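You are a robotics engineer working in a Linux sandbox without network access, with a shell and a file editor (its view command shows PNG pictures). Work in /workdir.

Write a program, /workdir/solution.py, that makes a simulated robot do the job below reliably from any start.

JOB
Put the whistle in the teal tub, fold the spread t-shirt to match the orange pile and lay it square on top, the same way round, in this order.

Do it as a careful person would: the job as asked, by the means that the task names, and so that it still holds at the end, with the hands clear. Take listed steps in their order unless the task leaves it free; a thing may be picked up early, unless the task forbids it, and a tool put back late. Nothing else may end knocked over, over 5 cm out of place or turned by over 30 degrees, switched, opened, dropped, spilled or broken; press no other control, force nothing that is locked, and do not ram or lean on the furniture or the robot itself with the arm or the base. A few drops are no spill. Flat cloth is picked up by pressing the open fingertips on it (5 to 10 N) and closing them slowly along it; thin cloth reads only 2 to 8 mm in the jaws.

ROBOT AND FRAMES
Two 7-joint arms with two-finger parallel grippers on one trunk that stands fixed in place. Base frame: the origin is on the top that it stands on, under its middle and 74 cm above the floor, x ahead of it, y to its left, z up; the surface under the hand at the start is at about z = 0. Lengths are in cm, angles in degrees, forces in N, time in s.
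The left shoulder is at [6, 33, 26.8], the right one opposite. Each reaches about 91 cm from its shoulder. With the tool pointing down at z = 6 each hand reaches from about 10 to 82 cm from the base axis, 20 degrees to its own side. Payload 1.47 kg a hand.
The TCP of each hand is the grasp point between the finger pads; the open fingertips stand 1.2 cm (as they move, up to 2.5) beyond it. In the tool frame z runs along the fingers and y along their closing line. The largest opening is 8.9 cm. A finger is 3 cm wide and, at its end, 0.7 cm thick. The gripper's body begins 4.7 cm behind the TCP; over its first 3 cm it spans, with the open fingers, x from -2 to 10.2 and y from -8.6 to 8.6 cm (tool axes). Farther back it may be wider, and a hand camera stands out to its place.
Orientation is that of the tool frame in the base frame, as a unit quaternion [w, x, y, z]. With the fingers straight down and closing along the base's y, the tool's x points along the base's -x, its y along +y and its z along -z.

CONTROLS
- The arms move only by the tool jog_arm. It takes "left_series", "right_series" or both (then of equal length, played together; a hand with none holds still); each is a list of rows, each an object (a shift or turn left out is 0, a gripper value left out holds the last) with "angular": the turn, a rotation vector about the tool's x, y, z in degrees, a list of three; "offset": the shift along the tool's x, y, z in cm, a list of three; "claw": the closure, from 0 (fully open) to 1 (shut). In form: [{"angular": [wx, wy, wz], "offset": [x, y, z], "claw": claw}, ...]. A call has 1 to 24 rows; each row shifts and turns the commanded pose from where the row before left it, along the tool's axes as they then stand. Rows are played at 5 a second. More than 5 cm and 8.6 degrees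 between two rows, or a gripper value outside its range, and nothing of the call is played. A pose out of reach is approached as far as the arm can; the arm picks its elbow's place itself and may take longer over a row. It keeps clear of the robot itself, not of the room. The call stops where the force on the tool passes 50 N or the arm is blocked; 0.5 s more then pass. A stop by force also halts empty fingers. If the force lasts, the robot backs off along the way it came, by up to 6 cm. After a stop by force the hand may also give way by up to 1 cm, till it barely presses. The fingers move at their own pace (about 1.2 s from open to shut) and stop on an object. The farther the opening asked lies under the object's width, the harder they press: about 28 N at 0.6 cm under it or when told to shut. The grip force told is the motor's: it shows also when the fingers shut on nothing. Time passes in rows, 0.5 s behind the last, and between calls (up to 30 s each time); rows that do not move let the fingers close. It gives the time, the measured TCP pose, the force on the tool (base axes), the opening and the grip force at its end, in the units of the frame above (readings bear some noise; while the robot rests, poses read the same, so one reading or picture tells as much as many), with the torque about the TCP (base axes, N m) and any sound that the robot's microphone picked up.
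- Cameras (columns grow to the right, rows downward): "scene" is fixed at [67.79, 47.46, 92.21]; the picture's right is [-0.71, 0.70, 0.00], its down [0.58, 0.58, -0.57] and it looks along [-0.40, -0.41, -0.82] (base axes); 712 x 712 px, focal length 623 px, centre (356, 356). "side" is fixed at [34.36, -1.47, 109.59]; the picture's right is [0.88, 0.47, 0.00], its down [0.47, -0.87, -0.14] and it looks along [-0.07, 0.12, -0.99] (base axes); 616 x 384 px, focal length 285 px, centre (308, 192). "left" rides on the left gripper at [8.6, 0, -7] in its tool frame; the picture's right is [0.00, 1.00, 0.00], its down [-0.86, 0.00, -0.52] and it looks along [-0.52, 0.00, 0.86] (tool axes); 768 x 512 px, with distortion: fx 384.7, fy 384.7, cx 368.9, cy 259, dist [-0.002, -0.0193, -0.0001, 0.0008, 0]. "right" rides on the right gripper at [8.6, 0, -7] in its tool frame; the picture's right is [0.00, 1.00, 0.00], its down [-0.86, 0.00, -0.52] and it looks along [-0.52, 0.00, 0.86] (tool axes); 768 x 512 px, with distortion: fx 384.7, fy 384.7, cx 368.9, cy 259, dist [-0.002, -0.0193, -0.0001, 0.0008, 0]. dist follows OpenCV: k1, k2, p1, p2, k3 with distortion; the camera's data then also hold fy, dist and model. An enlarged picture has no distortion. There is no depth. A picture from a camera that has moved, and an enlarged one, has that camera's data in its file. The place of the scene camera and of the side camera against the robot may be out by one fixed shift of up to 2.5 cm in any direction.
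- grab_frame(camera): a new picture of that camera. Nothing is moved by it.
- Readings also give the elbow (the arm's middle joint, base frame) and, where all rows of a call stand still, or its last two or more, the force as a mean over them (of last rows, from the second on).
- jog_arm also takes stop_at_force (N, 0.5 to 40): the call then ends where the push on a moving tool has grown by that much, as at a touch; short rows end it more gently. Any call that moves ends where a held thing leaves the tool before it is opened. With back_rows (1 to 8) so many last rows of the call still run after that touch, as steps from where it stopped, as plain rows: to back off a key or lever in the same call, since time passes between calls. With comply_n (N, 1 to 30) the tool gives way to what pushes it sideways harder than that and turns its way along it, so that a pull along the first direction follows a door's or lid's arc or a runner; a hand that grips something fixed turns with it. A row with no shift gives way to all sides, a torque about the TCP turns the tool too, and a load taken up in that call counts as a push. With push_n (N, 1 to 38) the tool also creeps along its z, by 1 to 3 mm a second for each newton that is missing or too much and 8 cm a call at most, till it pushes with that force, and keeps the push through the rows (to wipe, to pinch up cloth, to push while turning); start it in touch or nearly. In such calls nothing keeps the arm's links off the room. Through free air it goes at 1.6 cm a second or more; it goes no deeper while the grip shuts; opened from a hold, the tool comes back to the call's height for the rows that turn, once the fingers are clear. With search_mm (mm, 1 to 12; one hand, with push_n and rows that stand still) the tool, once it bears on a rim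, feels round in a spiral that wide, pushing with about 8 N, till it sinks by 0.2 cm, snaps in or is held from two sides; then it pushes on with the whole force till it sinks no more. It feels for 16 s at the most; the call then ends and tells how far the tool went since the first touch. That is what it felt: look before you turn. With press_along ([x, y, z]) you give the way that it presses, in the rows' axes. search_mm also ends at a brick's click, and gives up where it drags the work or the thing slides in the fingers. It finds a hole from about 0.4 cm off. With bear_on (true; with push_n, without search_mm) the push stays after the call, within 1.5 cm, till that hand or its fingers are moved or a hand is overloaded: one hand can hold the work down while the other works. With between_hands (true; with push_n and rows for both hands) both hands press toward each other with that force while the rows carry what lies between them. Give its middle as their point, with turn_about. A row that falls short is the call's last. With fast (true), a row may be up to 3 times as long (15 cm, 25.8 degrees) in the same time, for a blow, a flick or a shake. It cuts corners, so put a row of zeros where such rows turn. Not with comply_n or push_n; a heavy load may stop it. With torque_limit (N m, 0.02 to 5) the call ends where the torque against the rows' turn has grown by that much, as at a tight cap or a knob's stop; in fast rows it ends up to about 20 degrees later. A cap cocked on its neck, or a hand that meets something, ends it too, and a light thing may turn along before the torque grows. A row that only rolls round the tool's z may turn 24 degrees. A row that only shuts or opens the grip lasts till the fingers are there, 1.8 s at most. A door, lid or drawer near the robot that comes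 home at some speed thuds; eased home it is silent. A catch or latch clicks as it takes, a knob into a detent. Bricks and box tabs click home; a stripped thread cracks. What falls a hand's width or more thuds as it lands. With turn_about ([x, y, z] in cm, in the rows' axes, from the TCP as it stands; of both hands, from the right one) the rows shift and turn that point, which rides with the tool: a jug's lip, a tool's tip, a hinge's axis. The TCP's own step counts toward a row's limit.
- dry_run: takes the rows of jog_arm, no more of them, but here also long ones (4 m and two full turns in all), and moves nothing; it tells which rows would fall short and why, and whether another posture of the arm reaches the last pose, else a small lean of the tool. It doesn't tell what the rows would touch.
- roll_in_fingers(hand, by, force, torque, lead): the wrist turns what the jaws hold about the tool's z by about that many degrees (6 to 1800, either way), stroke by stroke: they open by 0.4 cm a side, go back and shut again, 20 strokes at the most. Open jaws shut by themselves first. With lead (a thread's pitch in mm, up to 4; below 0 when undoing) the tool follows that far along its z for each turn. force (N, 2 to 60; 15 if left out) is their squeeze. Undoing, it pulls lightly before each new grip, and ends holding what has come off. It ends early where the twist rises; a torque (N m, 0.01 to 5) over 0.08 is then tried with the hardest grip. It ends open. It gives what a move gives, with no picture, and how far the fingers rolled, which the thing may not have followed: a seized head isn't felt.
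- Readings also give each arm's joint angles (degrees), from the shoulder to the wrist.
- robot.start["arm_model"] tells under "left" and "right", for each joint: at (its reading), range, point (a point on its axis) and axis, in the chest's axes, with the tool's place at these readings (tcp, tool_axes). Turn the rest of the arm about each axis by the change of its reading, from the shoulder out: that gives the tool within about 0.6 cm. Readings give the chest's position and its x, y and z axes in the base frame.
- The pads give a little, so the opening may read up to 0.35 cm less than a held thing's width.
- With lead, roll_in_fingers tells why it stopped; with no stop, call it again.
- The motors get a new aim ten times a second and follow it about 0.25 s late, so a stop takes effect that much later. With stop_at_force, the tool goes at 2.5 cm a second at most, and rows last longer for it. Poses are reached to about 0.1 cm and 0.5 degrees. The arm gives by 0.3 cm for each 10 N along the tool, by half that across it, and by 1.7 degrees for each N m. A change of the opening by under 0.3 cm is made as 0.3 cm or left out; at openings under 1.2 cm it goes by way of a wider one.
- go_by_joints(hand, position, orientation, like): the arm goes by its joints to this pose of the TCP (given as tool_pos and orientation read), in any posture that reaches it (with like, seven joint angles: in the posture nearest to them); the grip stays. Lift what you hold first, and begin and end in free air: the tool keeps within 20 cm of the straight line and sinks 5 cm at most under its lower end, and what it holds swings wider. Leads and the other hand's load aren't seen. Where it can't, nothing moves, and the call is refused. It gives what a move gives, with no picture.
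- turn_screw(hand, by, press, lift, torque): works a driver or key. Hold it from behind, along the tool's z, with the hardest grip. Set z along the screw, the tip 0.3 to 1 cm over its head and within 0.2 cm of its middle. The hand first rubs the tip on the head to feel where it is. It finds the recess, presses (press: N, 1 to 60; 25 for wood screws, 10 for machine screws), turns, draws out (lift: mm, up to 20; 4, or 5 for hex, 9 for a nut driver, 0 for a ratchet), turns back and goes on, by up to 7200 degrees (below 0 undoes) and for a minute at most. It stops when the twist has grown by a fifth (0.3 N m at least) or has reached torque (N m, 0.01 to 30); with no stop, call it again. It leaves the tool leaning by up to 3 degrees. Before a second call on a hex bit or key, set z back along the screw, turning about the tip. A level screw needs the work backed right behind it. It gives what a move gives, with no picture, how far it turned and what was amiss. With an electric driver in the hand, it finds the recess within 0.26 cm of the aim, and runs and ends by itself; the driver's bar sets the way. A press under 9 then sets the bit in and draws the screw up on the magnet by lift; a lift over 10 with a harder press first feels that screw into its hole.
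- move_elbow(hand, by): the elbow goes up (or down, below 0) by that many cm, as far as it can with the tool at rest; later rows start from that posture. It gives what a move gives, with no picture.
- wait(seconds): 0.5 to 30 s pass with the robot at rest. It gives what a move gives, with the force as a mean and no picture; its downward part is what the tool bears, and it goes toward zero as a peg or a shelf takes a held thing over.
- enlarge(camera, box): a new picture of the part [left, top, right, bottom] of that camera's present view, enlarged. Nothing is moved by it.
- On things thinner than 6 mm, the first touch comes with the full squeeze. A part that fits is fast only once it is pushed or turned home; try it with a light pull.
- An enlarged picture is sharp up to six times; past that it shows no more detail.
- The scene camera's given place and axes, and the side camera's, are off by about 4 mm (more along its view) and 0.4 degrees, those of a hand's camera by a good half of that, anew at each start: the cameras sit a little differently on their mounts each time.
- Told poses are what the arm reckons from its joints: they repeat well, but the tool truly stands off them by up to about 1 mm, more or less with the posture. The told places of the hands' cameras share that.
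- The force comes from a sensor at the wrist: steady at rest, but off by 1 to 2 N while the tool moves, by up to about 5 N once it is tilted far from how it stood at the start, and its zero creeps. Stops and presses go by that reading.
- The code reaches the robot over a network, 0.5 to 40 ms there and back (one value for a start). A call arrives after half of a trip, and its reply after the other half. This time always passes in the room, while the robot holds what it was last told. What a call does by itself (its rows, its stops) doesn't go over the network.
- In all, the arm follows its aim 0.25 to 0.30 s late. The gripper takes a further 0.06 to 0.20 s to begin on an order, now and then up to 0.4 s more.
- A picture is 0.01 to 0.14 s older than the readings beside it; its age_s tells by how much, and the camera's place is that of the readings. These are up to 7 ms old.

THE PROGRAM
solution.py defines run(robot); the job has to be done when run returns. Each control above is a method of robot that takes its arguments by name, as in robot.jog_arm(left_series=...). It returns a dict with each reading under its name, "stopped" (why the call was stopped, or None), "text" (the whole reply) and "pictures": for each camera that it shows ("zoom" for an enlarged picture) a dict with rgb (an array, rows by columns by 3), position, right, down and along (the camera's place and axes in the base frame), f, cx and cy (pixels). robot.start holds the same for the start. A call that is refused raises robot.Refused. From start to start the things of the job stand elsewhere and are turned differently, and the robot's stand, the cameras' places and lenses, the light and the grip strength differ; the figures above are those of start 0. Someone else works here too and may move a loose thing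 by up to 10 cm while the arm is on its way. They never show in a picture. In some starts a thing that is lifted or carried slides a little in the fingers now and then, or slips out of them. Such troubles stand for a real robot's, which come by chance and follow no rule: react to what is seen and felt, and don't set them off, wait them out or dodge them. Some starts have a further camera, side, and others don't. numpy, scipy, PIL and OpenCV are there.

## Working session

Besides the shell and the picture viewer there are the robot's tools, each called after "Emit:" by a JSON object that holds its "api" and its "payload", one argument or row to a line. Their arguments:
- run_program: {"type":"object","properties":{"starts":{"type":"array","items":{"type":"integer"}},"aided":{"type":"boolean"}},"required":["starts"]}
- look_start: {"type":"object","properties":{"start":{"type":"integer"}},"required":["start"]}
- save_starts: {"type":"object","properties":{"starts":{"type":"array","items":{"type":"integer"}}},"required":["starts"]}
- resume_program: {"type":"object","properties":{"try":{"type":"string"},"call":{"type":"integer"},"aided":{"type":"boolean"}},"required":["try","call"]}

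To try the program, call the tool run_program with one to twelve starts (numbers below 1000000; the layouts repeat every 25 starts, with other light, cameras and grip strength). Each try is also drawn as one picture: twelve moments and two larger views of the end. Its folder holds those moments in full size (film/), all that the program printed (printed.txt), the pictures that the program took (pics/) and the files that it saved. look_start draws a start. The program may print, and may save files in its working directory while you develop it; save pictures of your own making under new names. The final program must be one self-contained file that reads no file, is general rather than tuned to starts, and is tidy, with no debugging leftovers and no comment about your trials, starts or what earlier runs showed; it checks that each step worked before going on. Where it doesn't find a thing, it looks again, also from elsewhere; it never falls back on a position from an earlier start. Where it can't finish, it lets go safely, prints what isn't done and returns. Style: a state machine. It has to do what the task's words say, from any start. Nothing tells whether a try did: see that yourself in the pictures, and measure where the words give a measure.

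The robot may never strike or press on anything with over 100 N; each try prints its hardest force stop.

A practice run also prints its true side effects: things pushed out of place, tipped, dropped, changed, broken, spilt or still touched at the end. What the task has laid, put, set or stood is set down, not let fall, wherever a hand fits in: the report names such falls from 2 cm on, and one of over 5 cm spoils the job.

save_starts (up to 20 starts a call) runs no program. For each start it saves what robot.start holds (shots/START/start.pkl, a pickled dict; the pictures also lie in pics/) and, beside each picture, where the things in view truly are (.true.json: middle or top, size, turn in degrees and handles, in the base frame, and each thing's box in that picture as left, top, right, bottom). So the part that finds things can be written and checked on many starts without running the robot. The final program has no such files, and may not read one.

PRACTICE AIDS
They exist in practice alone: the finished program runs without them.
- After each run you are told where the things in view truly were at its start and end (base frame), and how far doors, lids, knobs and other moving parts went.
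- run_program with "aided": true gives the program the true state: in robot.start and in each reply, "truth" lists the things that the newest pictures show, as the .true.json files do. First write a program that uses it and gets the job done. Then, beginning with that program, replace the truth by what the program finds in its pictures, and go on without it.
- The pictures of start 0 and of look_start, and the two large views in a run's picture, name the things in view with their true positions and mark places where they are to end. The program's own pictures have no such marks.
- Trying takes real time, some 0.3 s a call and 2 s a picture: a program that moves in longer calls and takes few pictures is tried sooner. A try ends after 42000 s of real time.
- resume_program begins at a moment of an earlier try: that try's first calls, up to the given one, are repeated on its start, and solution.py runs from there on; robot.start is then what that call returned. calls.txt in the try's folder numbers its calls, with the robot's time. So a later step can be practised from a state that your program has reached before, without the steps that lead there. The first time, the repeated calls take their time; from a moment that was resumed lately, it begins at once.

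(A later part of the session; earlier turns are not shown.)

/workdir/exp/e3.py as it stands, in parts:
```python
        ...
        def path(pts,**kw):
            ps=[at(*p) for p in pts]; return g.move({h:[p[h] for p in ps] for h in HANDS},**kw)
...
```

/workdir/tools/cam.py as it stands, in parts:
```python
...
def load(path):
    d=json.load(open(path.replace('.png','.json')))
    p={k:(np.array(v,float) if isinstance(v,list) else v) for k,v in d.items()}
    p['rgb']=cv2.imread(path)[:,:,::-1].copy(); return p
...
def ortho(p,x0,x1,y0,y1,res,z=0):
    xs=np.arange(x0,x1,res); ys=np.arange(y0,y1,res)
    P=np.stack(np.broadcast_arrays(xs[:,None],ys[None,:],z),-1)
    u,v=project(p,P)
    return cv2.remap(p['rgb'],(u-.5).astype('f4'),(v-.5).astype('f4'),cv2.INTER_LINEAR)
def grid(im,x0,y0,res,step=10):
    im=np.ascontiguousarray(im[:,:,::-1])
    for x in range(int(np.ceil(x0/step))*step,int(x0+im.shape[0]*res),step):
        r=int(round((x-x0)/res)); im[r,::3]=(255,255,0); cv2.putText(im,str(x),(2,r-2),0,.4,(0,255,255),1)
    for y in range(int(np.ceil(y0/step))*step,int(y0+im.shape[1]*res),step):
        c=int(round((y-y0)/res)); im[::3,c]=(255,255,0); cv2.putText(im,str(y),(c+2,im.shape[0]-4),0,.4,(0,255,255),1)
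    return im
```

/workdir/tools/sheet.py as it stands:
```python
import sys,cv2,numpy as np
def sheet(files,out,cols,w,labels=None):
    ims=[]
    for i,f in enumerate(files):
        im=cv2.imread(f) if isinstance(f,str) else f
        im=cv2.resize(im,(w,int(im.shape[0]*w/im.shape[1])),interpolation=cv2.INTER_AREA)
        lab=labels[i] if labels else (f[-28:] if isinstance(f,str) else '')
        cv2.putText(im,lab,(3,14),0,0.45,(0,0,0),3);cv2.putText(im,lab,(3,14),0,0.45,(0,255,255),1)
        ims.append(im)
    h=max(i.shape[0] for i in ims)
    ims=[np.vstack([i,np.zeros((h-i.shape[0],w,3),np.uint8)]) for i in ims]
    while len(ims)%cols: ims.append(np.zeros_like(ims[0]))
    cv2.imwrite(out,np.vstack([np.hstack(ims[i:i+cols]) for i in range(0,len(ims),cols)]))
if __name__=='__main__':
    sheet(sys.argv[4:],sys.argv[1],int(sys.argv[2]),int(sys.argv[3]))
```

Emit:
{"api": "run_program", "payload": {
  "starts": [20,1,11,2,10,21],
  "aided": true
}}

```text
start 20: the program ran to its end; ended at 52 s after 57 calls; force stops 0; side effects: none; picture: runs/005_start20/film.png
truly, at the start (base frame, cm): whistle middle [37.7, -31.5, 0.9], turned -43.0 degrees; teal tub top [21.6, 39.2, 0.4], turned 112.0 degrees; orange t-shirt middle [36.4, 2.0, 0.2], its own corners (two of the hem, then the upper outer ends) [[63.3, -14.7, 0.2], [61.3, 21.7, 0.3], [22.2, 28.7, 0.3], [25.3, -26.1, 0.3]], the middle of its top edge [14.0, 0.8, 0.2], 100% lying open; folded orange t-shirt middle [45.5, 45.3, 3.1], turned 91.0 degrees; folded orange t-shirt middle [44.7, 44.8, 1.0], turned 89.0 degrees; teal tub middle [21.6, 39.2, 2.0], turned 112.0 degrees
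truly, at the end (base frame, cm): whistle middle [37.7, -31.5, 0.9], turned -43.0 degrees; teal tub top [21.6, 39.2, 0.4], turned 112.0 degrees; orange t-shirt middle [36.3, 3.5, 0.8], its own corners (two of the hem, then the upper outer ends) [[62.2, -0.6, 0.2], [61.6, 9.9, 0.1], [24.0, -1.3, 0.1], [23.3, 5.4, 0.5]], the middle of its top edge [14.1, 1.8, 0.2], 55% lying open; teal tub middle [21.6, 39.2, 2.0], turned 112.0 degrees; folded orange t-shirt middle [45.5, 45.3, 3.1], turned 91.0 degrees; folded orange t-shirt middle [44.7, 44.8, 1.0], turned 89.0 degrees

start 1: the program ran to its end; ended at 43 s after 57 calls; force stops 0; side effects: none; picture: runs/005_start1/film.png
truly, at the start (base frame, cm): whistle middle [28.8, -39.4, 0.9], turned -95.0 degrees; teal tub top [23.4, 35.2, 0.4], turned 95.0 degrees; orange t-shirt middle [36.6, -8.7, 0.2], its own corners (two of the hem, then the upper outer ends) [[63.7, -25.2, 0.2], [61.3, 11.2, 0.3], [22.1, 17.9, 0.3], [25.8, -36.9, 0.3]], the middle of its top edge [14.2, -10.1, 0.2], 100% lying open; folded orange t-shirt middle [45.5, 35.3, 3.1], turned 91.0 degrees; folded orange t-shirt middle [44.7, 34.8, 1.0], turned 89.0 degrees; teal tub middle [23.4, 35.2, 2.0], turned 95.0 degrees
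truly, at the end (base frame, cm): whistle middle [28.8, -39.4, 0.9], turned -95.0 degrees; teal tub top [23.4, 35.2, 0.4], turned 95.0 degrees; orange t-shirt middle [36.6, -7.3, 0.7], its own corners (two of the hem, then the upper outer ends) [[62.8, -11.5, 0.2], [61.8, 0.6, 0.1], [24.5, -12.4, 0.1], [23.6, -5.5, 0.7]], the middle of its top edge [14.4, -8.8, 0.2], 57% lying open; teal tub middle [23.4, 35.2, 2.0], turned 95.0 degrees; folded orange t-shirt middle [45.5, 35.3, 3.1], turned 91.0 degrees; folded orange t-shirt middle [44.7, 34.8, 1.0], turned 89.0 degrees

start 11: the program ran to its end; ended at 46 s after 57 calls; force stops 0; side effects: none; picture: runs/005_start11/film.png
truly, at the start (base frame, cm): whistle middle [39.0, -24.7, 0.9], turned -64.0 degrees; teal tub top [20.2, 38.9, 0.4], turned 103.0 degrees; orange t-shirt middle [31.1, 0.3, 0.2], its own corners (two of the hem, then the upper outer ends) [[58.6, -15.6, 0.2], [55.3, 20.8, 0.3], [16.0, 26.5, 0.3], [20.9, -28.1, 0.3]], the middle of its top edge [8.8, -1.7, 0.2], 100% lying open; folded orange t-shirt middle [45.5, 45.3, 3.1], turned 91.0 degrees; folded orange t-shirt middle [44.7, 44.8, 1.0], turned 89.0 degrees; teal tub middle [20.2, 38.9, 2.0], turned 103.0 degrees
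truly, at the end (base frame, cm): whistle middle [39.0, -24.7, 0.9], turned -64.0 degrees; teal tub top [20.2, 38.9, 0.4], turned 103.0 degrees; orange t-shirt middle [31.1, 1.9, 0.8], its own corners (two of the hem, then the upper outer ends) [[56.9, -1.0, 0.2], [56.3, 9.4, 0.1], [20.0, -2.9, 0.7], [19.8, -3.5, 0.6]], the middle of its top edge [9.1, 1.4, 2.0], 54% lying open; teal tub middle [20.2, 38.9, 2.0], turned 103.0 degrees; folded orange t-shirt middle [45.5, 45.3, 3.1], turned 91.0 degrees; folded orange t-shirt middle [44.7, 44.8, 1.0], turned 89.0 degrees

start 2: the program ran to its end; ended at 44 s after 57 calls; force stops 0; side effects: none; picture: runs/005_start2/film.png
truly, at the start (base frame, cm): whistle middle [22.9, -32.4, 0.9], turned -12.0 degrees; teal tub top [21.4, 35.6, 0.4], turned 76.0 degrees; orange t-shirt middle [34.1, 0.9, 0.2], its own corners (two of the hem, then the upper outer ends) [[61.3, -15.4, 0.2], [58.7, 20.9, 0.3], [19.5, 27.4, 0.3], [23.3, -27.3, 0.3]], the middle of its top edge [11.7, -0.6, 0.2], 100% lying open; folded orange t-shirt middle [45.5, 45.3, 3.1], turned 91.0 degrees; folded orange t-shirt middle [44.7, 44.8, 1.0], turned 89.0 degrees; teal tub middle [21.4, 35.6, 2.0], turned 76.0 degrees
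truly, at the end (base frame, cm): whistle middle [22.9, -32.4, 0.9], turned -12.0 degrees; teal tub top [21.4, 35.6, 0.4], turned 76.0 degrees; orange t-shirt middle [33.7, 2.4, 0.8], its own corners (two of the hem, then the upper outer ends) [[59.7, -0.9, 0.2], [58.3, 10.6, 0.2], [21.3, -2.4, 0.1], [21.1, 4.7, 0.6]], the middle of its top edge [11.9, 1.6, 0.2], 51% lying open; teal tub middle [21.4, 35.6, 2.0], turned 76.0 degrees; folded orange t-shirt middle [45.5, 45.3, 3.1], turned 91.0 degrees; folded orange t-shirt middle [44.7, 44.8, 1.0], turned 89.0 degrees

start 10: the program ran to its end; ended at 54 s after 57 calls; force stops 0; side effects: none; picture: runs/005_start10/film.png
truly, at the start (base frame, cm): whistle middle [41.6, -30.4, 0.9], turned 39.0 degrees; teal tub top [25.0, 38.5, 0.4], turned 89.0 degrees; orange t-shirt middle [33.1, -4.4, 0.2], its own corners (two of the hem, then the upper outer ends) [[59.2, -22.5, 0.2], [59.0, 14.0, 0.3], [20.3, 23.0, 0.3], [20.6, -31.9, 0.3]], the middle of its top edge [10.7, -4.5, 0.2], 100% lying open; folded orange t-shirt middle [45.5, 45.3, 3.1], turned 91.0 degrees; folded orange t-shirt middle [44.7, 44.8, 1.0], turned 89.0 degrees; teal tub middle [25.0, 38.5, 2.0], turned 89.0 degrees
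truly, at the end (base frame, cm): whistle middle [41.6, -30.4, 0.9], turned 39.0 degrees; teal tub top [25.0, 38.5, 0.4], turned 89.0 degrees; orange t-shirt middle [33.2, -3.0, 0.8], its own corners (two of the hem, then the upper outer ends) [[59.3, -9.1, 0.2], [58.8, 3.8, 0.1], [21.0, -7.0, 0.1], [20.3, 0.2, 0.5]], the middle of its top edge [11.1, -3.8, 0.2], 54% lying open; teal tub middle [25.0, 38.5, 2.0], turned 89.0 degrees; folded orange t-shirt middle [45.5, 45.3, 3.1], turned 91.0 degrees; folded orange t-shirt middle [44.7, 44.8, 1.0], turned 89.0 degrees

start 21: the program ran to its end; ended at 22 s after 57 calls; force stops 0; side effects: none; picture: runs/005_start21/film.png
truly, at the start (base frame, cm): whistle middle [47.5, -23.7, 0.9], turned -59.0 degrees; teal tub top [13.5, 49.6, 0.4], turned 120.0 degrees; orange t-shirt middle [34.6, 6.7, 0.2], its own corners (two of the hem, then the upper outer ends) [[62.1, -9.1, 0.2], [58.8, 27.2, 0.3], [19.5, 32.9, 0.3], [24.5, -21.8, 0.3]], the middle of its top edge [12.3, 4.7, 0.2], 100% lying open; folded orange t-shirt middle [45.5, 55.3, 3.1], turned 91.0 degrees; folded orange t-shirt middle [44.7, 54.8, 1.0], turned 89.0 degrees; teal tub middle [13.5, 49.6, 2.0], turned 120.0 degrees
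truly, at the end (base frame, cm): whistle middle [47.5, -23.7, 0.9], turned -59.0 degrees; teal tub top [13.5, 49.6, 0.4], turned 120.0 degrees; orange t-shirt middle [34.6, 6.7, 0.2], its own corners (two of the hem, then the upper outer ends) [[62.1, -9.1, 0.2], [58.8, 27.2, 0.3], [19.5, 32.9, 0.3], [24.5, -21.8, 0.3]], the middle of its top edge [12.3, 4.7, 0.2], 100% lying open; folded orange t-shirt middle [45.5, 55.3, 3.1], turned 91.0 degrees; folded orange t-shirt middle [44.7, 54.8, 1.0], turned 89.0 degrees; teal tub middle [13.5, 49.6, 2.0], turned 120.0 degrees
```

```bash
cd /workdir; ls runs/005_start20 | head -8; cat runs/005_start20/log.txt | cut -c1-260
```

```text
calls.txt
film
film.png
log.txt
pics
printed.txt
s_005_0pinch_scene.jpg
s_005_0pinch_scene.pkl
20 {'o': 4.0, 'n': 4, 'lean': 40, 'stretch': 0.4, 'zend': 1.0, 'drag': 2.0, 'wc': 11.4, 'step': 3.0}
[2] rolled t=4.3 real=13 stop=None
     l [35.01, 25.0, 25.0] F [0.0, -0.2, 0.3] w 4.08 J [14, -35, 1, 144, 1, 70, 15]
     r [35.11, -24.95, 24.99] F [-0.1, 0.1, 0.2] w 3.94 J [-12, -38, 23, 144, 14, 72, 2]
[3] down t=7.3 real=32 stop=None
     l [59.21, 14.71, 2.78] F [-0.2, -0.6, 0.5] w 4.08 J [16, 33, 3, 106, -3, 41, 24]
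     r [16.83, 12.38, 2.83] F [0.6, -0.1, 0.5] w 3.94 J [-46, -36, 122, 126, 47, 43, 41]
[4] pinch t=10.8 real=199 stop=None
     l [59.38, 14.74, 2.74] F [-1.0, 0.1, 7.0] w 0.37 J [16, 34, 3, 106, -3, 40, 24]
     r [17.0, 12.44, 2.67] F [0.2, -1.6, 7.0] w 0.37 J [-46, -36, 122, 126, 47, 42, 40]
   truth 0pinch {'corners': [[63.4, -12.8, 0.2], [61.5, 19.9, 0.6], [21.8, 27.2, 0.3], [25.3, -24.3, 0.2]], 'own_corners': [[63.4, -12.8, 0.2], [61.5, 19.9, 0.6], [21.8, 27.2, 0.3], [25.3, -24.3, 0.2]], 'neck': [14.2, 2.7, 0.2], 'top_z': 2.4}
[8] top t=13.4 real=299 stop=None
     l [60.27, -0.74, 19.09] F [-0.6, -0.2, -0.1] w 0.37 J [28, 36, 6, 72, -4, 72, 37]
     r [17.56, -3.15, 19.27] F [0.8, 0.5, -0.7] w 0.37 J [14, -42, 48, 147, 32, 68, 38]
   truth 0top {'corners': [[63.4, -12.8, 0.2], [62.2, 0.9, 12.4], [12.7, -4.3, 1.5], [26.4, -24.9, 0.3]], 'own_corners': [[63.4, -12.8, 0.2], [62.3, 0.4, 11.4], [23.4, -0.6, 2.7], [25.3, -24.3, 0.2]], 'neck': [14.4, -3.8, 7.2], 'top_z': 18.1}
[12] mid t=17.3 real=425 stop=None
     l [59.67, 10.91, 8.23] F [-0.3, 0.0, 0.5] w 0.37 J [32, 29, -19, 108, 52, 47, -18]
     r [16.94, 8.5, 8.32] F [1.1, -0.8, 0.2] w 0.37 J [46, 30, 38, 108, -23, 78, 91]
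   truth 0mid {'corners': [[63.3, -12.8, 0.2], [61.7, 11.3, 1.6], [12.4, 5.3, 2.5], [25.3, -24.3, 0.2]], 'own_corners': [[63.3, -12.8, 0.2], [61.7, 10.9, 0.5], [23.5, -0.6, 0.1], [25.3, -24.3, 0.2]], 'neck': [14.1, 2.5, 0.2], 'top_z': 7.4}
[16] laid t=19.1 real=490 stop=stopped in row 3 (left hand): the arm was blocked (arm near the other arm); the commanded pose is now the measured one
     l [59.59, 13.18, 6.32] F [-0.9, 1.3, 0.1] w 0.31 J [53, 41, -50, 108, 75, 64, -33]
     r [16.86, 10.32, 6.27] F [1.0, -1.6, -0.1] w 0.37 J [51, 39, 35, 98, -25, 84, 93]
   truth 0laid {'corners': [[63.3, -12.8, 0.2], [62.0, 12.6, 5.1], [12.2, 7.4, 1.1], [25.3, -24.3, 0.2]], 'own_corners': [[63.3, -12.8, 0.2], [61.8, 10.4, 0.2], [23.6, -0.6, 0.1], [25.3, -24.3, 0.2]], 'neck': [14.2, 2.4, 0.2], 'top_z': 5.5}
   truth 0open {'corners': [[63.3, -12.8, 0.2], [61.5, 15.9, 1.2], [12.3, 8.3, 0.6], [25.3, -24.3, 0.2]], 'own_corners': [[63.3, -12.8, 0.2], [61.8, 10.3, 0.1], [23.6, -0.6, 0.1], [25.3, -24.3, 0.2]], 'neck': [14.2, 2.7, 0.2], 'top_z': 3.5}
[24] off t=21.9 real=577 stop=None
     l [59.37, 15.09, 5.94] F [0.9, 0.2, 1.8] w 2.52 J [49, 40, -48, 109, 76, 65, -37]
     r [16.88, 11.75, 6.16] F [0.5, -1.2, 0.5] w 2.48 J [53, 42, 34, 92, -25, 87, 93]
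   truth 0off {'corners': [[63.3, -12.8, 0.2], [61.5, 15.9, 1.2], [12.3, 8.4, 0.5], [25.3, -24.3, 0.2]], 'own_corners': [[63.3, -12.8, 0.2], [61.8, 10.3, 0.1], [23.6, -0.6, 0.1], [25.3, -24.3, 0.2]], 'neck': [14.2, 2.7, 0.2], 'top_z': 3.3}
[29] down t=28.8 real=676 stop=None
     l [18.08, -8.31, 2.72] F [-0.4, -0.6, 0.9] w 4.05 J [144, 42, -70, 133, 58, 48, 37]
     r [60.52, -6.06, 2.72] F [-0.2, 0.1, 1.2] w 3.94 J [20, 41, 8, 93, -7, 46, 28]
[30] pinch t=36.9 real=998 stop=None
     l [18.17, -8.4, 2.7] F [0.2, -0.7, 6.8] w 0.44 J [144, 42, -70, 133, 58, 47, 37]
     r [60.68, -5.98, 2.74] F [-0.2, -0.3, 7.0] w 0.41 J [20, 41, 8, 93, -7, 46, 28]
   truth 1pinch {'corners': [[63.5, -10.6, 0.8], [61.6, 15.4, 0.7], [15.6, 12.8, 1.1], [24.6, -22.8, 0.2]], 'own_corners': [[63.5, -10.6, 0.8], [61.9, 10.0, 0.2], [23.7, -1.3, 0.1], [24.6, -22.8, 0.2]], 'neck': [14.4, 0.9, 0.2], 'top_z': 2.1}
[34] top t=39.4 real=1092 stop=None
     l [16.94, 8.86, 19.19] F [0.7, -0.3, 0.1] w 0.44 J [175, 76, -128, 153, 51, 94, 20]
     r [59.59, 11.13, 19.02] F [-0.5, 0.1, -0.2] w 0.41 J [36, 56, 9, 39, -8, 86, 39]
   truth 1top {'corners': [[61.9, 8.8, 1.3], [61.5, 15.5, 0.3], [15.3, 13.2, 1.3], [12.6, 8.2, 2.1]], 'own_corners': [[62.0, 10.5, 12.9], [61.8, 10.0, 0.2], [23.8, -1.3, 0.2], [23.1, 6.3, 2.7]], 'neck': [13.8, 8.2, 7.1], 'top_z': 18.3}
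[38] mid t=40.9 real=1138 stop=None
     l [17.18, 3.08, 13.59] F [0.7, -0.3, -0.3] w 0.44 J [161, 74, -106, 137, 55, 95, 24]
     r [60.06, 3.34, 11.79] F [-0.9, -0.3, 0.1] w 0.41 J [15, 37, 18, 89, 8, 47, 21]
   truth 1mid {'corners': [[61.8, 2.9, 0.2], [61.3, 15.4, 0.4], [15.2, 13.2, 1.3], [13.8, 3.1, 1.6]], 'own_corners': [[62.1, 3.9, 5.2], [61.6, 10.0, 0.1], [23.8, -1.3, 0.2], [23.2, 5.5, 0.5]], 'neck': [13.8, 3.1, 1.6], 'top_z': 12.8}
[42] laid t=43.3 real=1201 stop=None
     l [17.77, -5.44, 5.66] F [0.1, 0.2, -0.5] w 0.44 J [127, 46, -59, 108, 27, 82, 56]
     r [60.55, -3.82, 4.83] F [-0.6, 0.2, -0.2] w 0.37 J [-6, 42, 31, 102, 26, 35, -8]
   truth 1laid {'corners': [[62.5, -3.0, 1.8], [61.3, 15.4, 0.2], [15.2, 13.0, 1.3], [15.7, -4.8, 4.3]], 'own_corners': [[62.4, -0.4, 0.2], [61.6, 9.9, 0.1], [24.0, -1.3, 0.1], [23.3, 5.4, 0.5]], 'neck': [14.1, 1.8, 0.2], 'top_z': 5.1}
   truth 1open {'corners': [[62.2, -3.8, 0.7], [61.3, 15.4, 0.3], [15.2, 13.0, 1.3], [13.4, -3.4, 0.7]], 'own_corners': [[62.2, -0.6, 0.2], [61.6, 9.9, 0.1], [24.0, -1.3, 0.1], [23.3, 5.4, 0.5]], 'neck': [14.2, 1.8, 0.2], 'top_z': 3.9}
[50] off t=49.3 real=1312 stop=None
     l [18.25, -11.35, 12.31] F [-0.1, -0.1, -0.2] w 2.52 J [37, 27, 45, 106, -21, 76, 94]
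     r [60.59, -9.2, 12.39] F [-0.3, 0.4, 0.0] w 2.48 J [42, 30, -30, 100, 43, 56, -12]
   truth 1off {'corners': [[62.4, -4.2, 2.6], [61.3, 15.4, 0.3], [15.2, 13.0, 1.3], [16.3, -7.6, 1.6]], 'own_corners': [[62.2, -0.6, 0.2], [61.6, 9.9, 0.1], [24.0, -1.3, 0.1], [23.3, 5.4, 0.5]], 'neck': [14.1, 1.8, 0.2], 'top_z': 2.8}
[54] end t=51.7 real=1323 stop=None
     l [29.97, 24.12, 27.95] F [-0.1, -0.3, -0.3] w 2.52 J [14, -45, 4, 146, 3, 80, 20]
     r [54.98, -15.86, 28.04] F [-0.2, 0.3, 0.2] w 2.48 J [56, 10, -40, 99, 6, 73, 12]
   truth end {'corners': [[62.4, -4.2, 2.6], [61.3, 15.4, 0.3], [15.2, 13.0, 1.3], [16.3, -7.6, 1.6]], 'own_corners': [[62.2, -0.6, 0.2], [61.6, 9.9, 0.1], [24.0, -1.3, 0.1], [23.3, 5.4, 0.5]], 'neck': [14.1, 1.8, 0.2], 'top_z': 2.8}
```

```bash
cd /workdir; grep -H "stop=" runs/005_start*/log.txt | grep -v "stop=None" | cut -c1-230; sed -n 2,12p runs/005_start21/log.txt | cut -c1-200; python3 tools/sheet.py view/a.png 3 600 $(for i in 20 1 11 2 10; do ls runs/005_start$i/s_*_end_scene.jpg; done) runs/005_start21/s_005*scene.jpg; D=runs/005_start1; python3 tools/sheet.py view/b.png 4 440 $D/s_*_0{pinch,top,laid,off}_left.jpg $D/s_*_0{pinch,top,laid,off}_scene.jpg $D/s_*_1{top,mid,laid,off}_scene.jpg
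```

```text
runs/005_start11/log.txt:[16] laid t=15.7 real=525 stop=stopped in row 2 (left hand): the arm was blocked (arm near the other arm); the commanded pose is now the measured one
runs/005_start11/log.txt:[24] off t=17.7 real=601 stop=stopped in row 1 (left hand): the arm was blocked (arm near the other arm); the commanded pose is now the measured one
runs/005_start2/log.txt:[24] off t=21.0 real=513 stop=stopped in row 1 (left hand): the arm was blocked (arm near the other arm); the commanded pose is now the measured one
runs/005_start20/log.txt:[16] laid t=19.1 real=490 stop=stopped in row 3 (left hand): the arm was blocked (arm near the other arm); the commanded pose is now the measured one
[2] rolled t=3.3 real=11 stop=None
     l [35.04, 25.09, 24.99] F [0.2, -0.5, -0.2] w 5.0 J [-114, -116, 29, 132, 65, 151, 175]
     r [34.99, -24.97, 24.94] F [0.0, 0.1, -0.1] w 5.0 J [4, -35, 9, 144, 6, 71, -102]
[3] down t=4.0 real=15 stop=None
     l [35.02, 25.08, 25.11] F [0.1, -0.3, 0.2] w 5.0 J [-114, -116, 29, 132, 65, 151, 176]
     r [33.71, -22.37, 24.07] F [0.0, -0.1, 0.2] w 5.0 J [5, -36, 14, 146, 8, 70, -93]
[4] pinch t=7.2 real=26 stop=None
     l [35.04, 25.16, 24.9] F [-0.3, -0.5, -0.2] w 0.0 J [-115, -116, 30, 132, 65, 151, 175]
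     r [33.74, -22.42, 22.83] F [-0.3, -0.2, 0.0] w 0.0 J [5, -36, 14, 148, 9, 68, -93]
   truth 0pinch {'corners': [[62.1, -9.1, 0.2], [58.8, 27.2, 0.3], [19.5, 32.9, 0.3], [24.5, -21.8, 0.3]], 'own_corners': [[62.1, -9.1, 0.2], [58.8, 27.2, 0.3], [19.5, 32.9, 0.3], [24.5, -21.8, 0.3]],
[8] top t=8.0 real=39 stop=None
```

View /workdir/view/a.png

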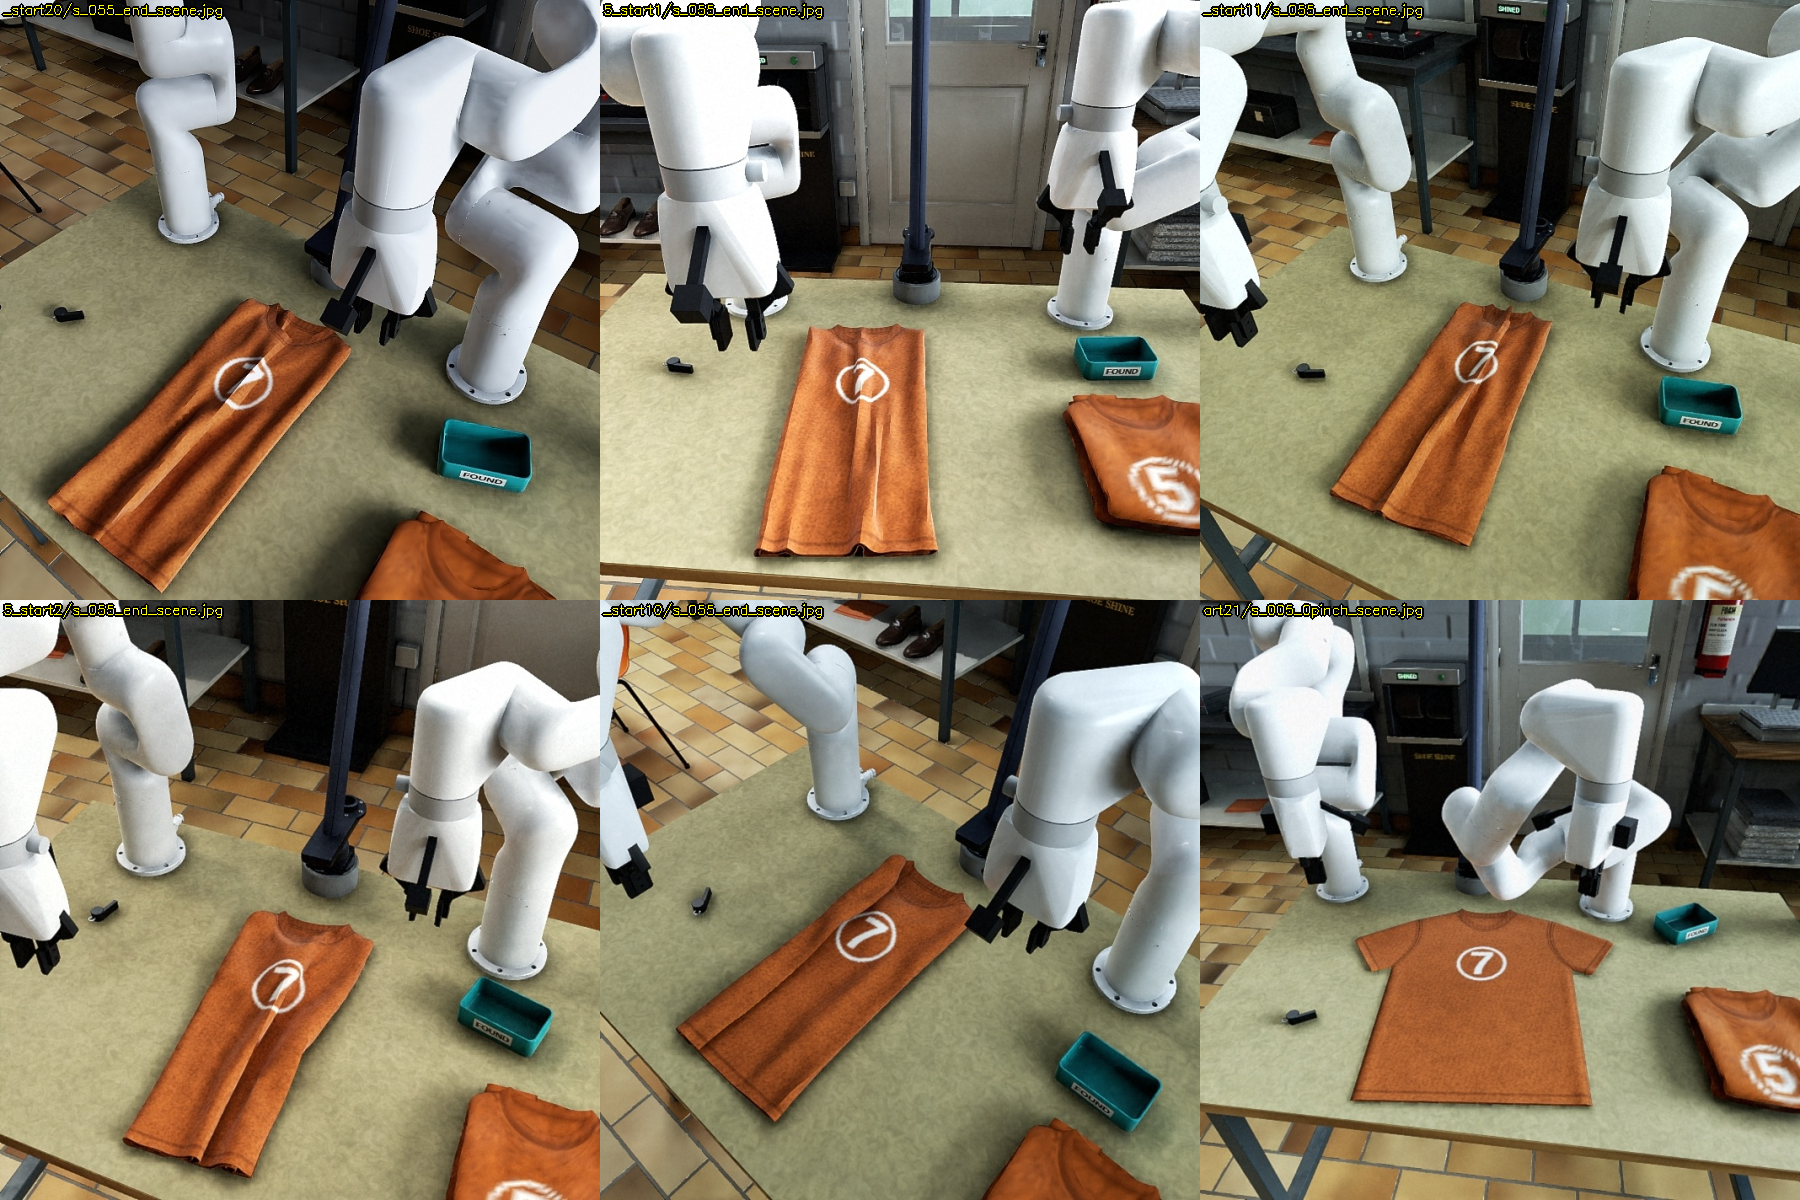

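View /workdir/view/b.png

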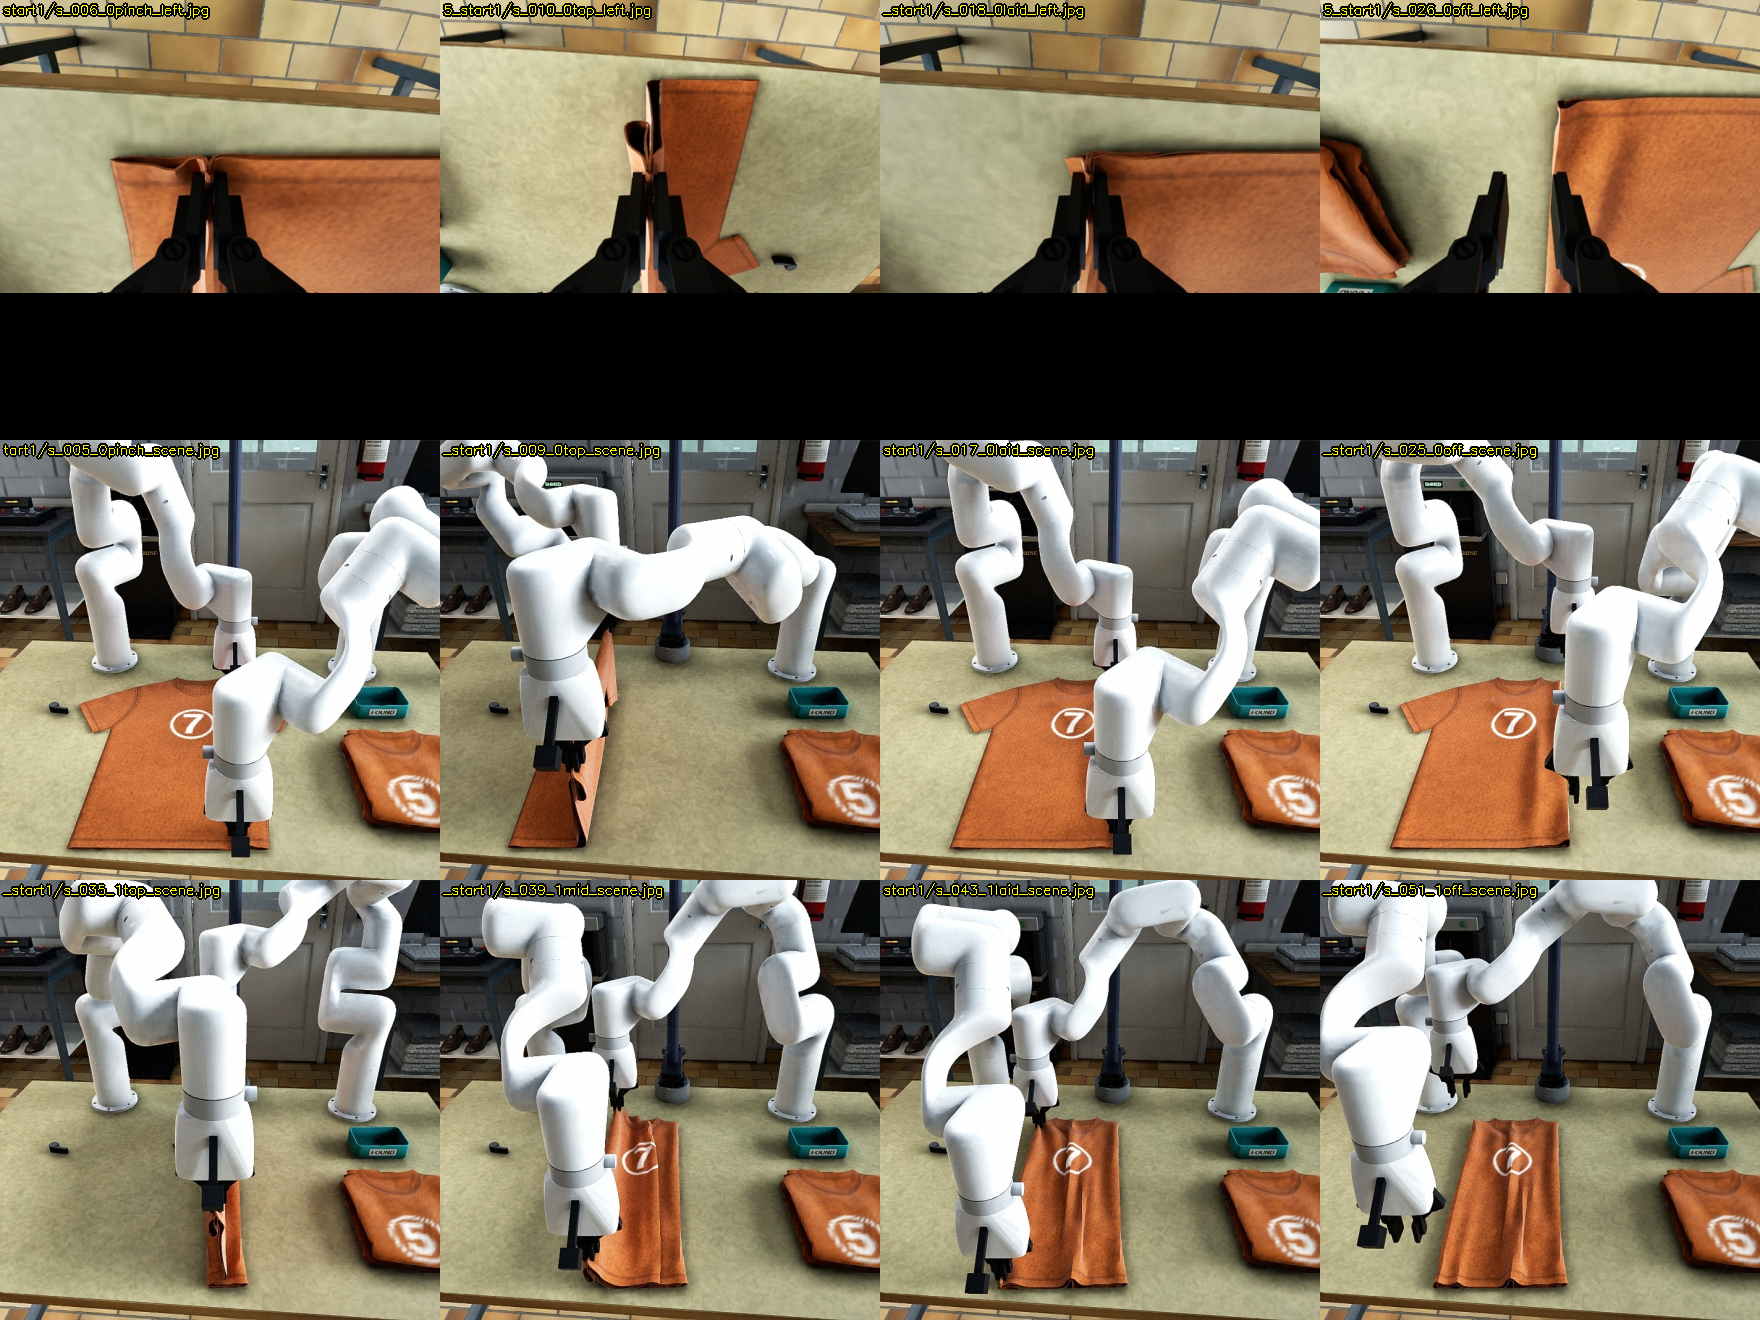

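```bash
cd /workdir; cat >> tools/cam.py <<'E'
import pickle,glob
def loadj(path):
    p=pickle.load(open(path.replace('.jpg','.pkl'),'rb')); p['rgb']=cv2.imread(path)[:,:,::-1].copy(); return p
E
D=runs/005_start1; python3 tools/sheet.py view/a.png 3 600 $D/s_*_1{pinch,top,mid,laid,open,off}_right.jpg $D/s_*end_right.jpg runs/005_start10/s_*end_right.jpg runs/005_start10/s_*1laid_right.jpg; grep -A2 -E "^\[(30|34|38|42)\]" $D/log.txt | cut -c1-150;  grep -A2 -E "^\[(30|34|38|42)\]" runs/005_start10/log.txt | cut -c1-150
```

```text
[30] pinch t=29.1 real=702 stop=None
     l [18.51, -19.32, 2.71] F [0.8, 1.2, 7.0] w 0.41 J [-59, -42, 131, 110, 43, 48, 52]
     r [60.95, -16.72, 2.72] F [-0.9, -1.5, 7.6] w 0.35 J [31, 36, -16, 103, 14, 42, 4]
--
[34] top t=31.6 real=793 stop=None
     l [17.08, -2.1, 19.16] F [0.3, -0.4, -0.4] w 0.41 J [13, -30, 54, 139, 28, 63, 53]
     r [59.53, 0.66, 18.96] F [0.1, -0.2, -0.5] w 0.35 J [42, 35, -14, 75, 9, 71, 24]
--
[38] mid t=34.2 real=879 stop=None
     l [17.85, -12.6, 8.57] F [0.2, 0.0, -0.2] w 0.41 J [-46, -24, 120, 126, 30, 46, 57]
     r [60.54, -9.84, 8.59] F [-0.4, -0.1, 0.0] w 0.35 J [36, 33, -15, 97, 10, 51, 13]
--
[42] laid t=35.7 real=956 stop=None
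     l [18.03, -17.52, 3.42] F [0.5, 0.1, -0.1] w 0.41 J [-58, -38, 131, 115, 40, 46, 53]
     r [60.75, -14.79, 3.53] F [-0.4, 0.3, 0.9] w 0.35 J [32, 36, -15, 102, 13, 44, 7]
[30] pinch t=40.9 real=1109 stop=None
     l [14.29, -13.97, 2.67] F [0.2, 0.5, 7.2] w 0.57 J [84, 21, -4, 127, 4, 32, 77]
     r [56.98, -13.59, 2.71] F [-0.2, 1.0, 6.8] w 0.51 J [-35, 61, 69, 106, -66, 64, 60]
--
[34] top t=43.4 real=1175 stop=None
     l [14.2, 2.92, 19.3] F [0.7, 0.0, 0.0] w 0.48 J [82, -30, -7, 150, -4, 59, 78]
     r [56.59, 2.86, 19.03] F [-0.3, 0.2, -0.5] w 0.48 J [-8, 56, 75, 77, -53, 85, 62]
--
[38] mid t=46.1 real=1240 stop=None
     l [14.29, -8.42, 8.29] F [0.1, 0.3, 0.4] w 0.45 J [84, 16, -4, 120, -2, 62, 82]
     r [56.71, -8.02, 8.41] F [-0.5, 0.7, -0.3] w 0.48 J [-41, 65, 78, 108, -59, 57, 55]
--
[42] laid t=47.2 real=1267 stop=None
     l [14.31, -10.25, 6.64] F [0.1, 0.1, 0.3] w 0.45 J [84, 23, -3, 114, -2, 64, 82]
     r [56.7, -11.62, 4.98] F [-0.4, 0.5, -0.1] w 0.48 J [-49, 71, 76, 112, -61, 52, 51]
```

View /workdir/view/a.png

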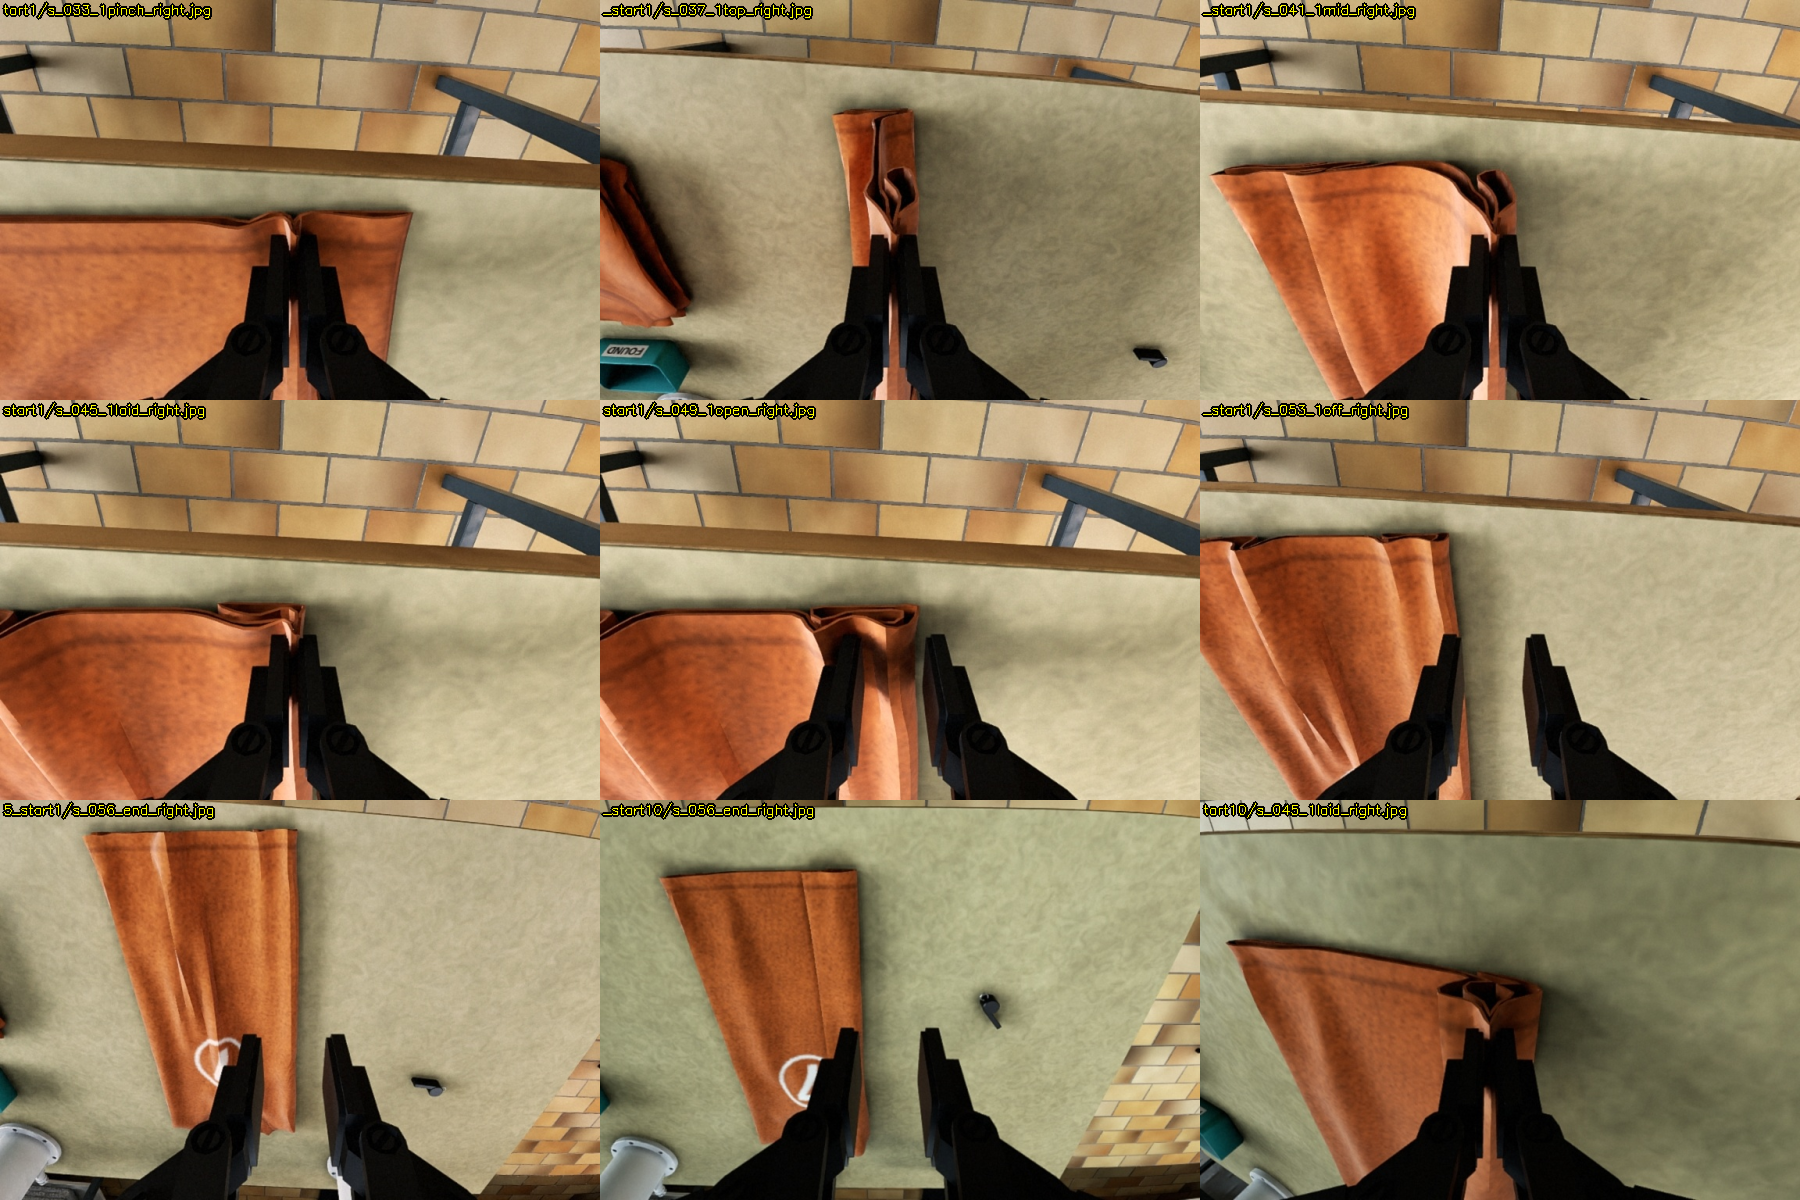

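```bash
cd /workdir
python3 - <<'E'
import pickle,numpy as np
from scipy.spatial.transform import Rotation as Rot
for i in range(0,25,3):
    s=pickle.load(open(f'shots/{i}/start.pkl','rb'))
    for h in ('left','right'):
        p=s['pictures'][h]; w,x,y,z=s[h+'_orientation']; R=Rot.from_quat([x,y,z,w]).as_matrix()
        print(i,h[0],p['rgb'].shape[:2],p['f'],p['cx'],p['cy'],(R.T@(p['position']-s[h+'_tool_pos'])).round(1),(R.T@p['along']).round(2),p.get('dist'))
E
python3 - <<'E'
import sys; sys.path.insert(0,'tools')
from cam import *; from sheet import sheet
p=load('runs/004_start19/pics/003_right.png'); q=load('runs/004_start19/pics/002_left.png')
a=ortho(p,8,63,-32,32,.1,.3); b=ortho(q,8,63,-32,32,.1,.3)
m=np.where((a.sum(2)<90)[...,None]|(a.sum(2)==0)[...,None],b,a)
pile=ortho(q,28,63,28,62,.0636,3.5)
sheet([grid(m,8,-32,.1,5),grid(pile,28,28,.0636,5)],'view/a.png',2,640)
E
```

```text
0 l (512, 768) 384.7 368.9 259.0 [ 8.6 -0.  -7.1] [-0.52  0.    0.86] [-0.002  -0.0193 -0.0001  0.0008  0.    ]
0 r (512, 768) 384.7 368.9 259.0 [ 8.6  0.  -7.1] [-0.52  0.    0.86] [-0.002  -0.0193 -0.0001  0.0008  0.    ]
3 l (512, 768) 384.7 368.9 259.0 [ 8.6  0.  -7.1] [-0.52 -0.    0.86] [-0.002  -0.0193 -0.0001  0.0008  0.    ]
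3 r (512, 768) 384.7 368.9 259.0 [ 8.6  0.  -7. ] [-0.52 -0.    0.86] [-0.002  -0.0193 -0.0001  0.0008  0.    ]
6 l (512, 768) 384.7 368.9 259.0 [ 8.5 -0.  -7.1] [-0.52  0.    0.86] [-0.002  -0.0193 -0.0001  0.0008  0.    ]
6 r (512, 768) 384.7 368.9 259.0 [ 8.6 -0.  -7. ] [-0.52  0.    0.86] [-0.002  -0.0193 -0.0001  0.0008  0.    ]
9 l (512, 768) 384.7 368.9 259.0 [ 8.5  0.  -7. ] [-0.52 -0.    0.86] [-0.002  -0.0193 -0.0001  0.0008  0.    ]
9 r (512, 768) 384.7 368.9 259.0 [ 8.5 -0.  -7.1] [-0.52 -0.    0.86] [-0.002  -0.0193 -0.0001  0.0008  0.    ]
12 l (512, 768) 384.7 368.9 259.0 [ 8.5 -0.  -7. ] [-0.52 -0.    0.86] [-0.002  -0.0193 -0.0001  0.0008  0.    ]
12 r (512, 768) 384.7 368.9 259.0 [ 8.6  0.  -7.1] [-0.52 -0.    0.86] [-0.002  -0.0193 -0.0001  0.0008  0.    ]
15 l (512, 768) 384.7 368.9 259.0 [ 8.6  0.1 -7. ] [-0.52  0.    0.86] [-0.002  -0.0193 -0.0001  0.0008  0.    ]
15 r (512, 768) 384.7 368.9 259.0 [ 8.5 -0.  -7. ] [-0.52  0.    0.86] [-0.002  -0.0193 -0.0001  0.0008  0.    ]
18 l (512, 768) 384.7 368.9 259.0 [ 8.6 -0.  -7.1] [-0.52 -0.    0.86] [-0.002  -0.0193 -0.0001  0.0008  0.    ]
18 r (512, 768) 384.7 368.9 259.0 [ 8.6  0.  -7.1] [-0.52 -0.    0.86] [-0.002  -0.0193 -0.0001  0.0008  0.    ]
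21 l (512, 768) 384.7 368.9 259.0 [ 8.5  0.  -7. ] [-0.52 -0.    0.86] [-0.002  -0.0193 -0.0001  0.0008  0.    ]
21 r (512, 768) 384.7 368.9 259.0 [ 8.5 -0.  -7. ] [-0.52 -0.    0.86] [-0.002  -0.0193 -0.0001  0.0008  0.    ]
24 l (512, 768) 384.7 368.9 259.0 [ 8.6  0.  -7.1] [-0.51  0.    0.86] [-0.002  -0.0193 -0.0001  0.0008  0.    ]
24 r (512, 768) 384.7 368.9 259.0 [ 8.6  0.  -7.1] [-0.52  0.    0.86] [-0.002  -0.0193 -0.0001  0.0008  0.    ]
```

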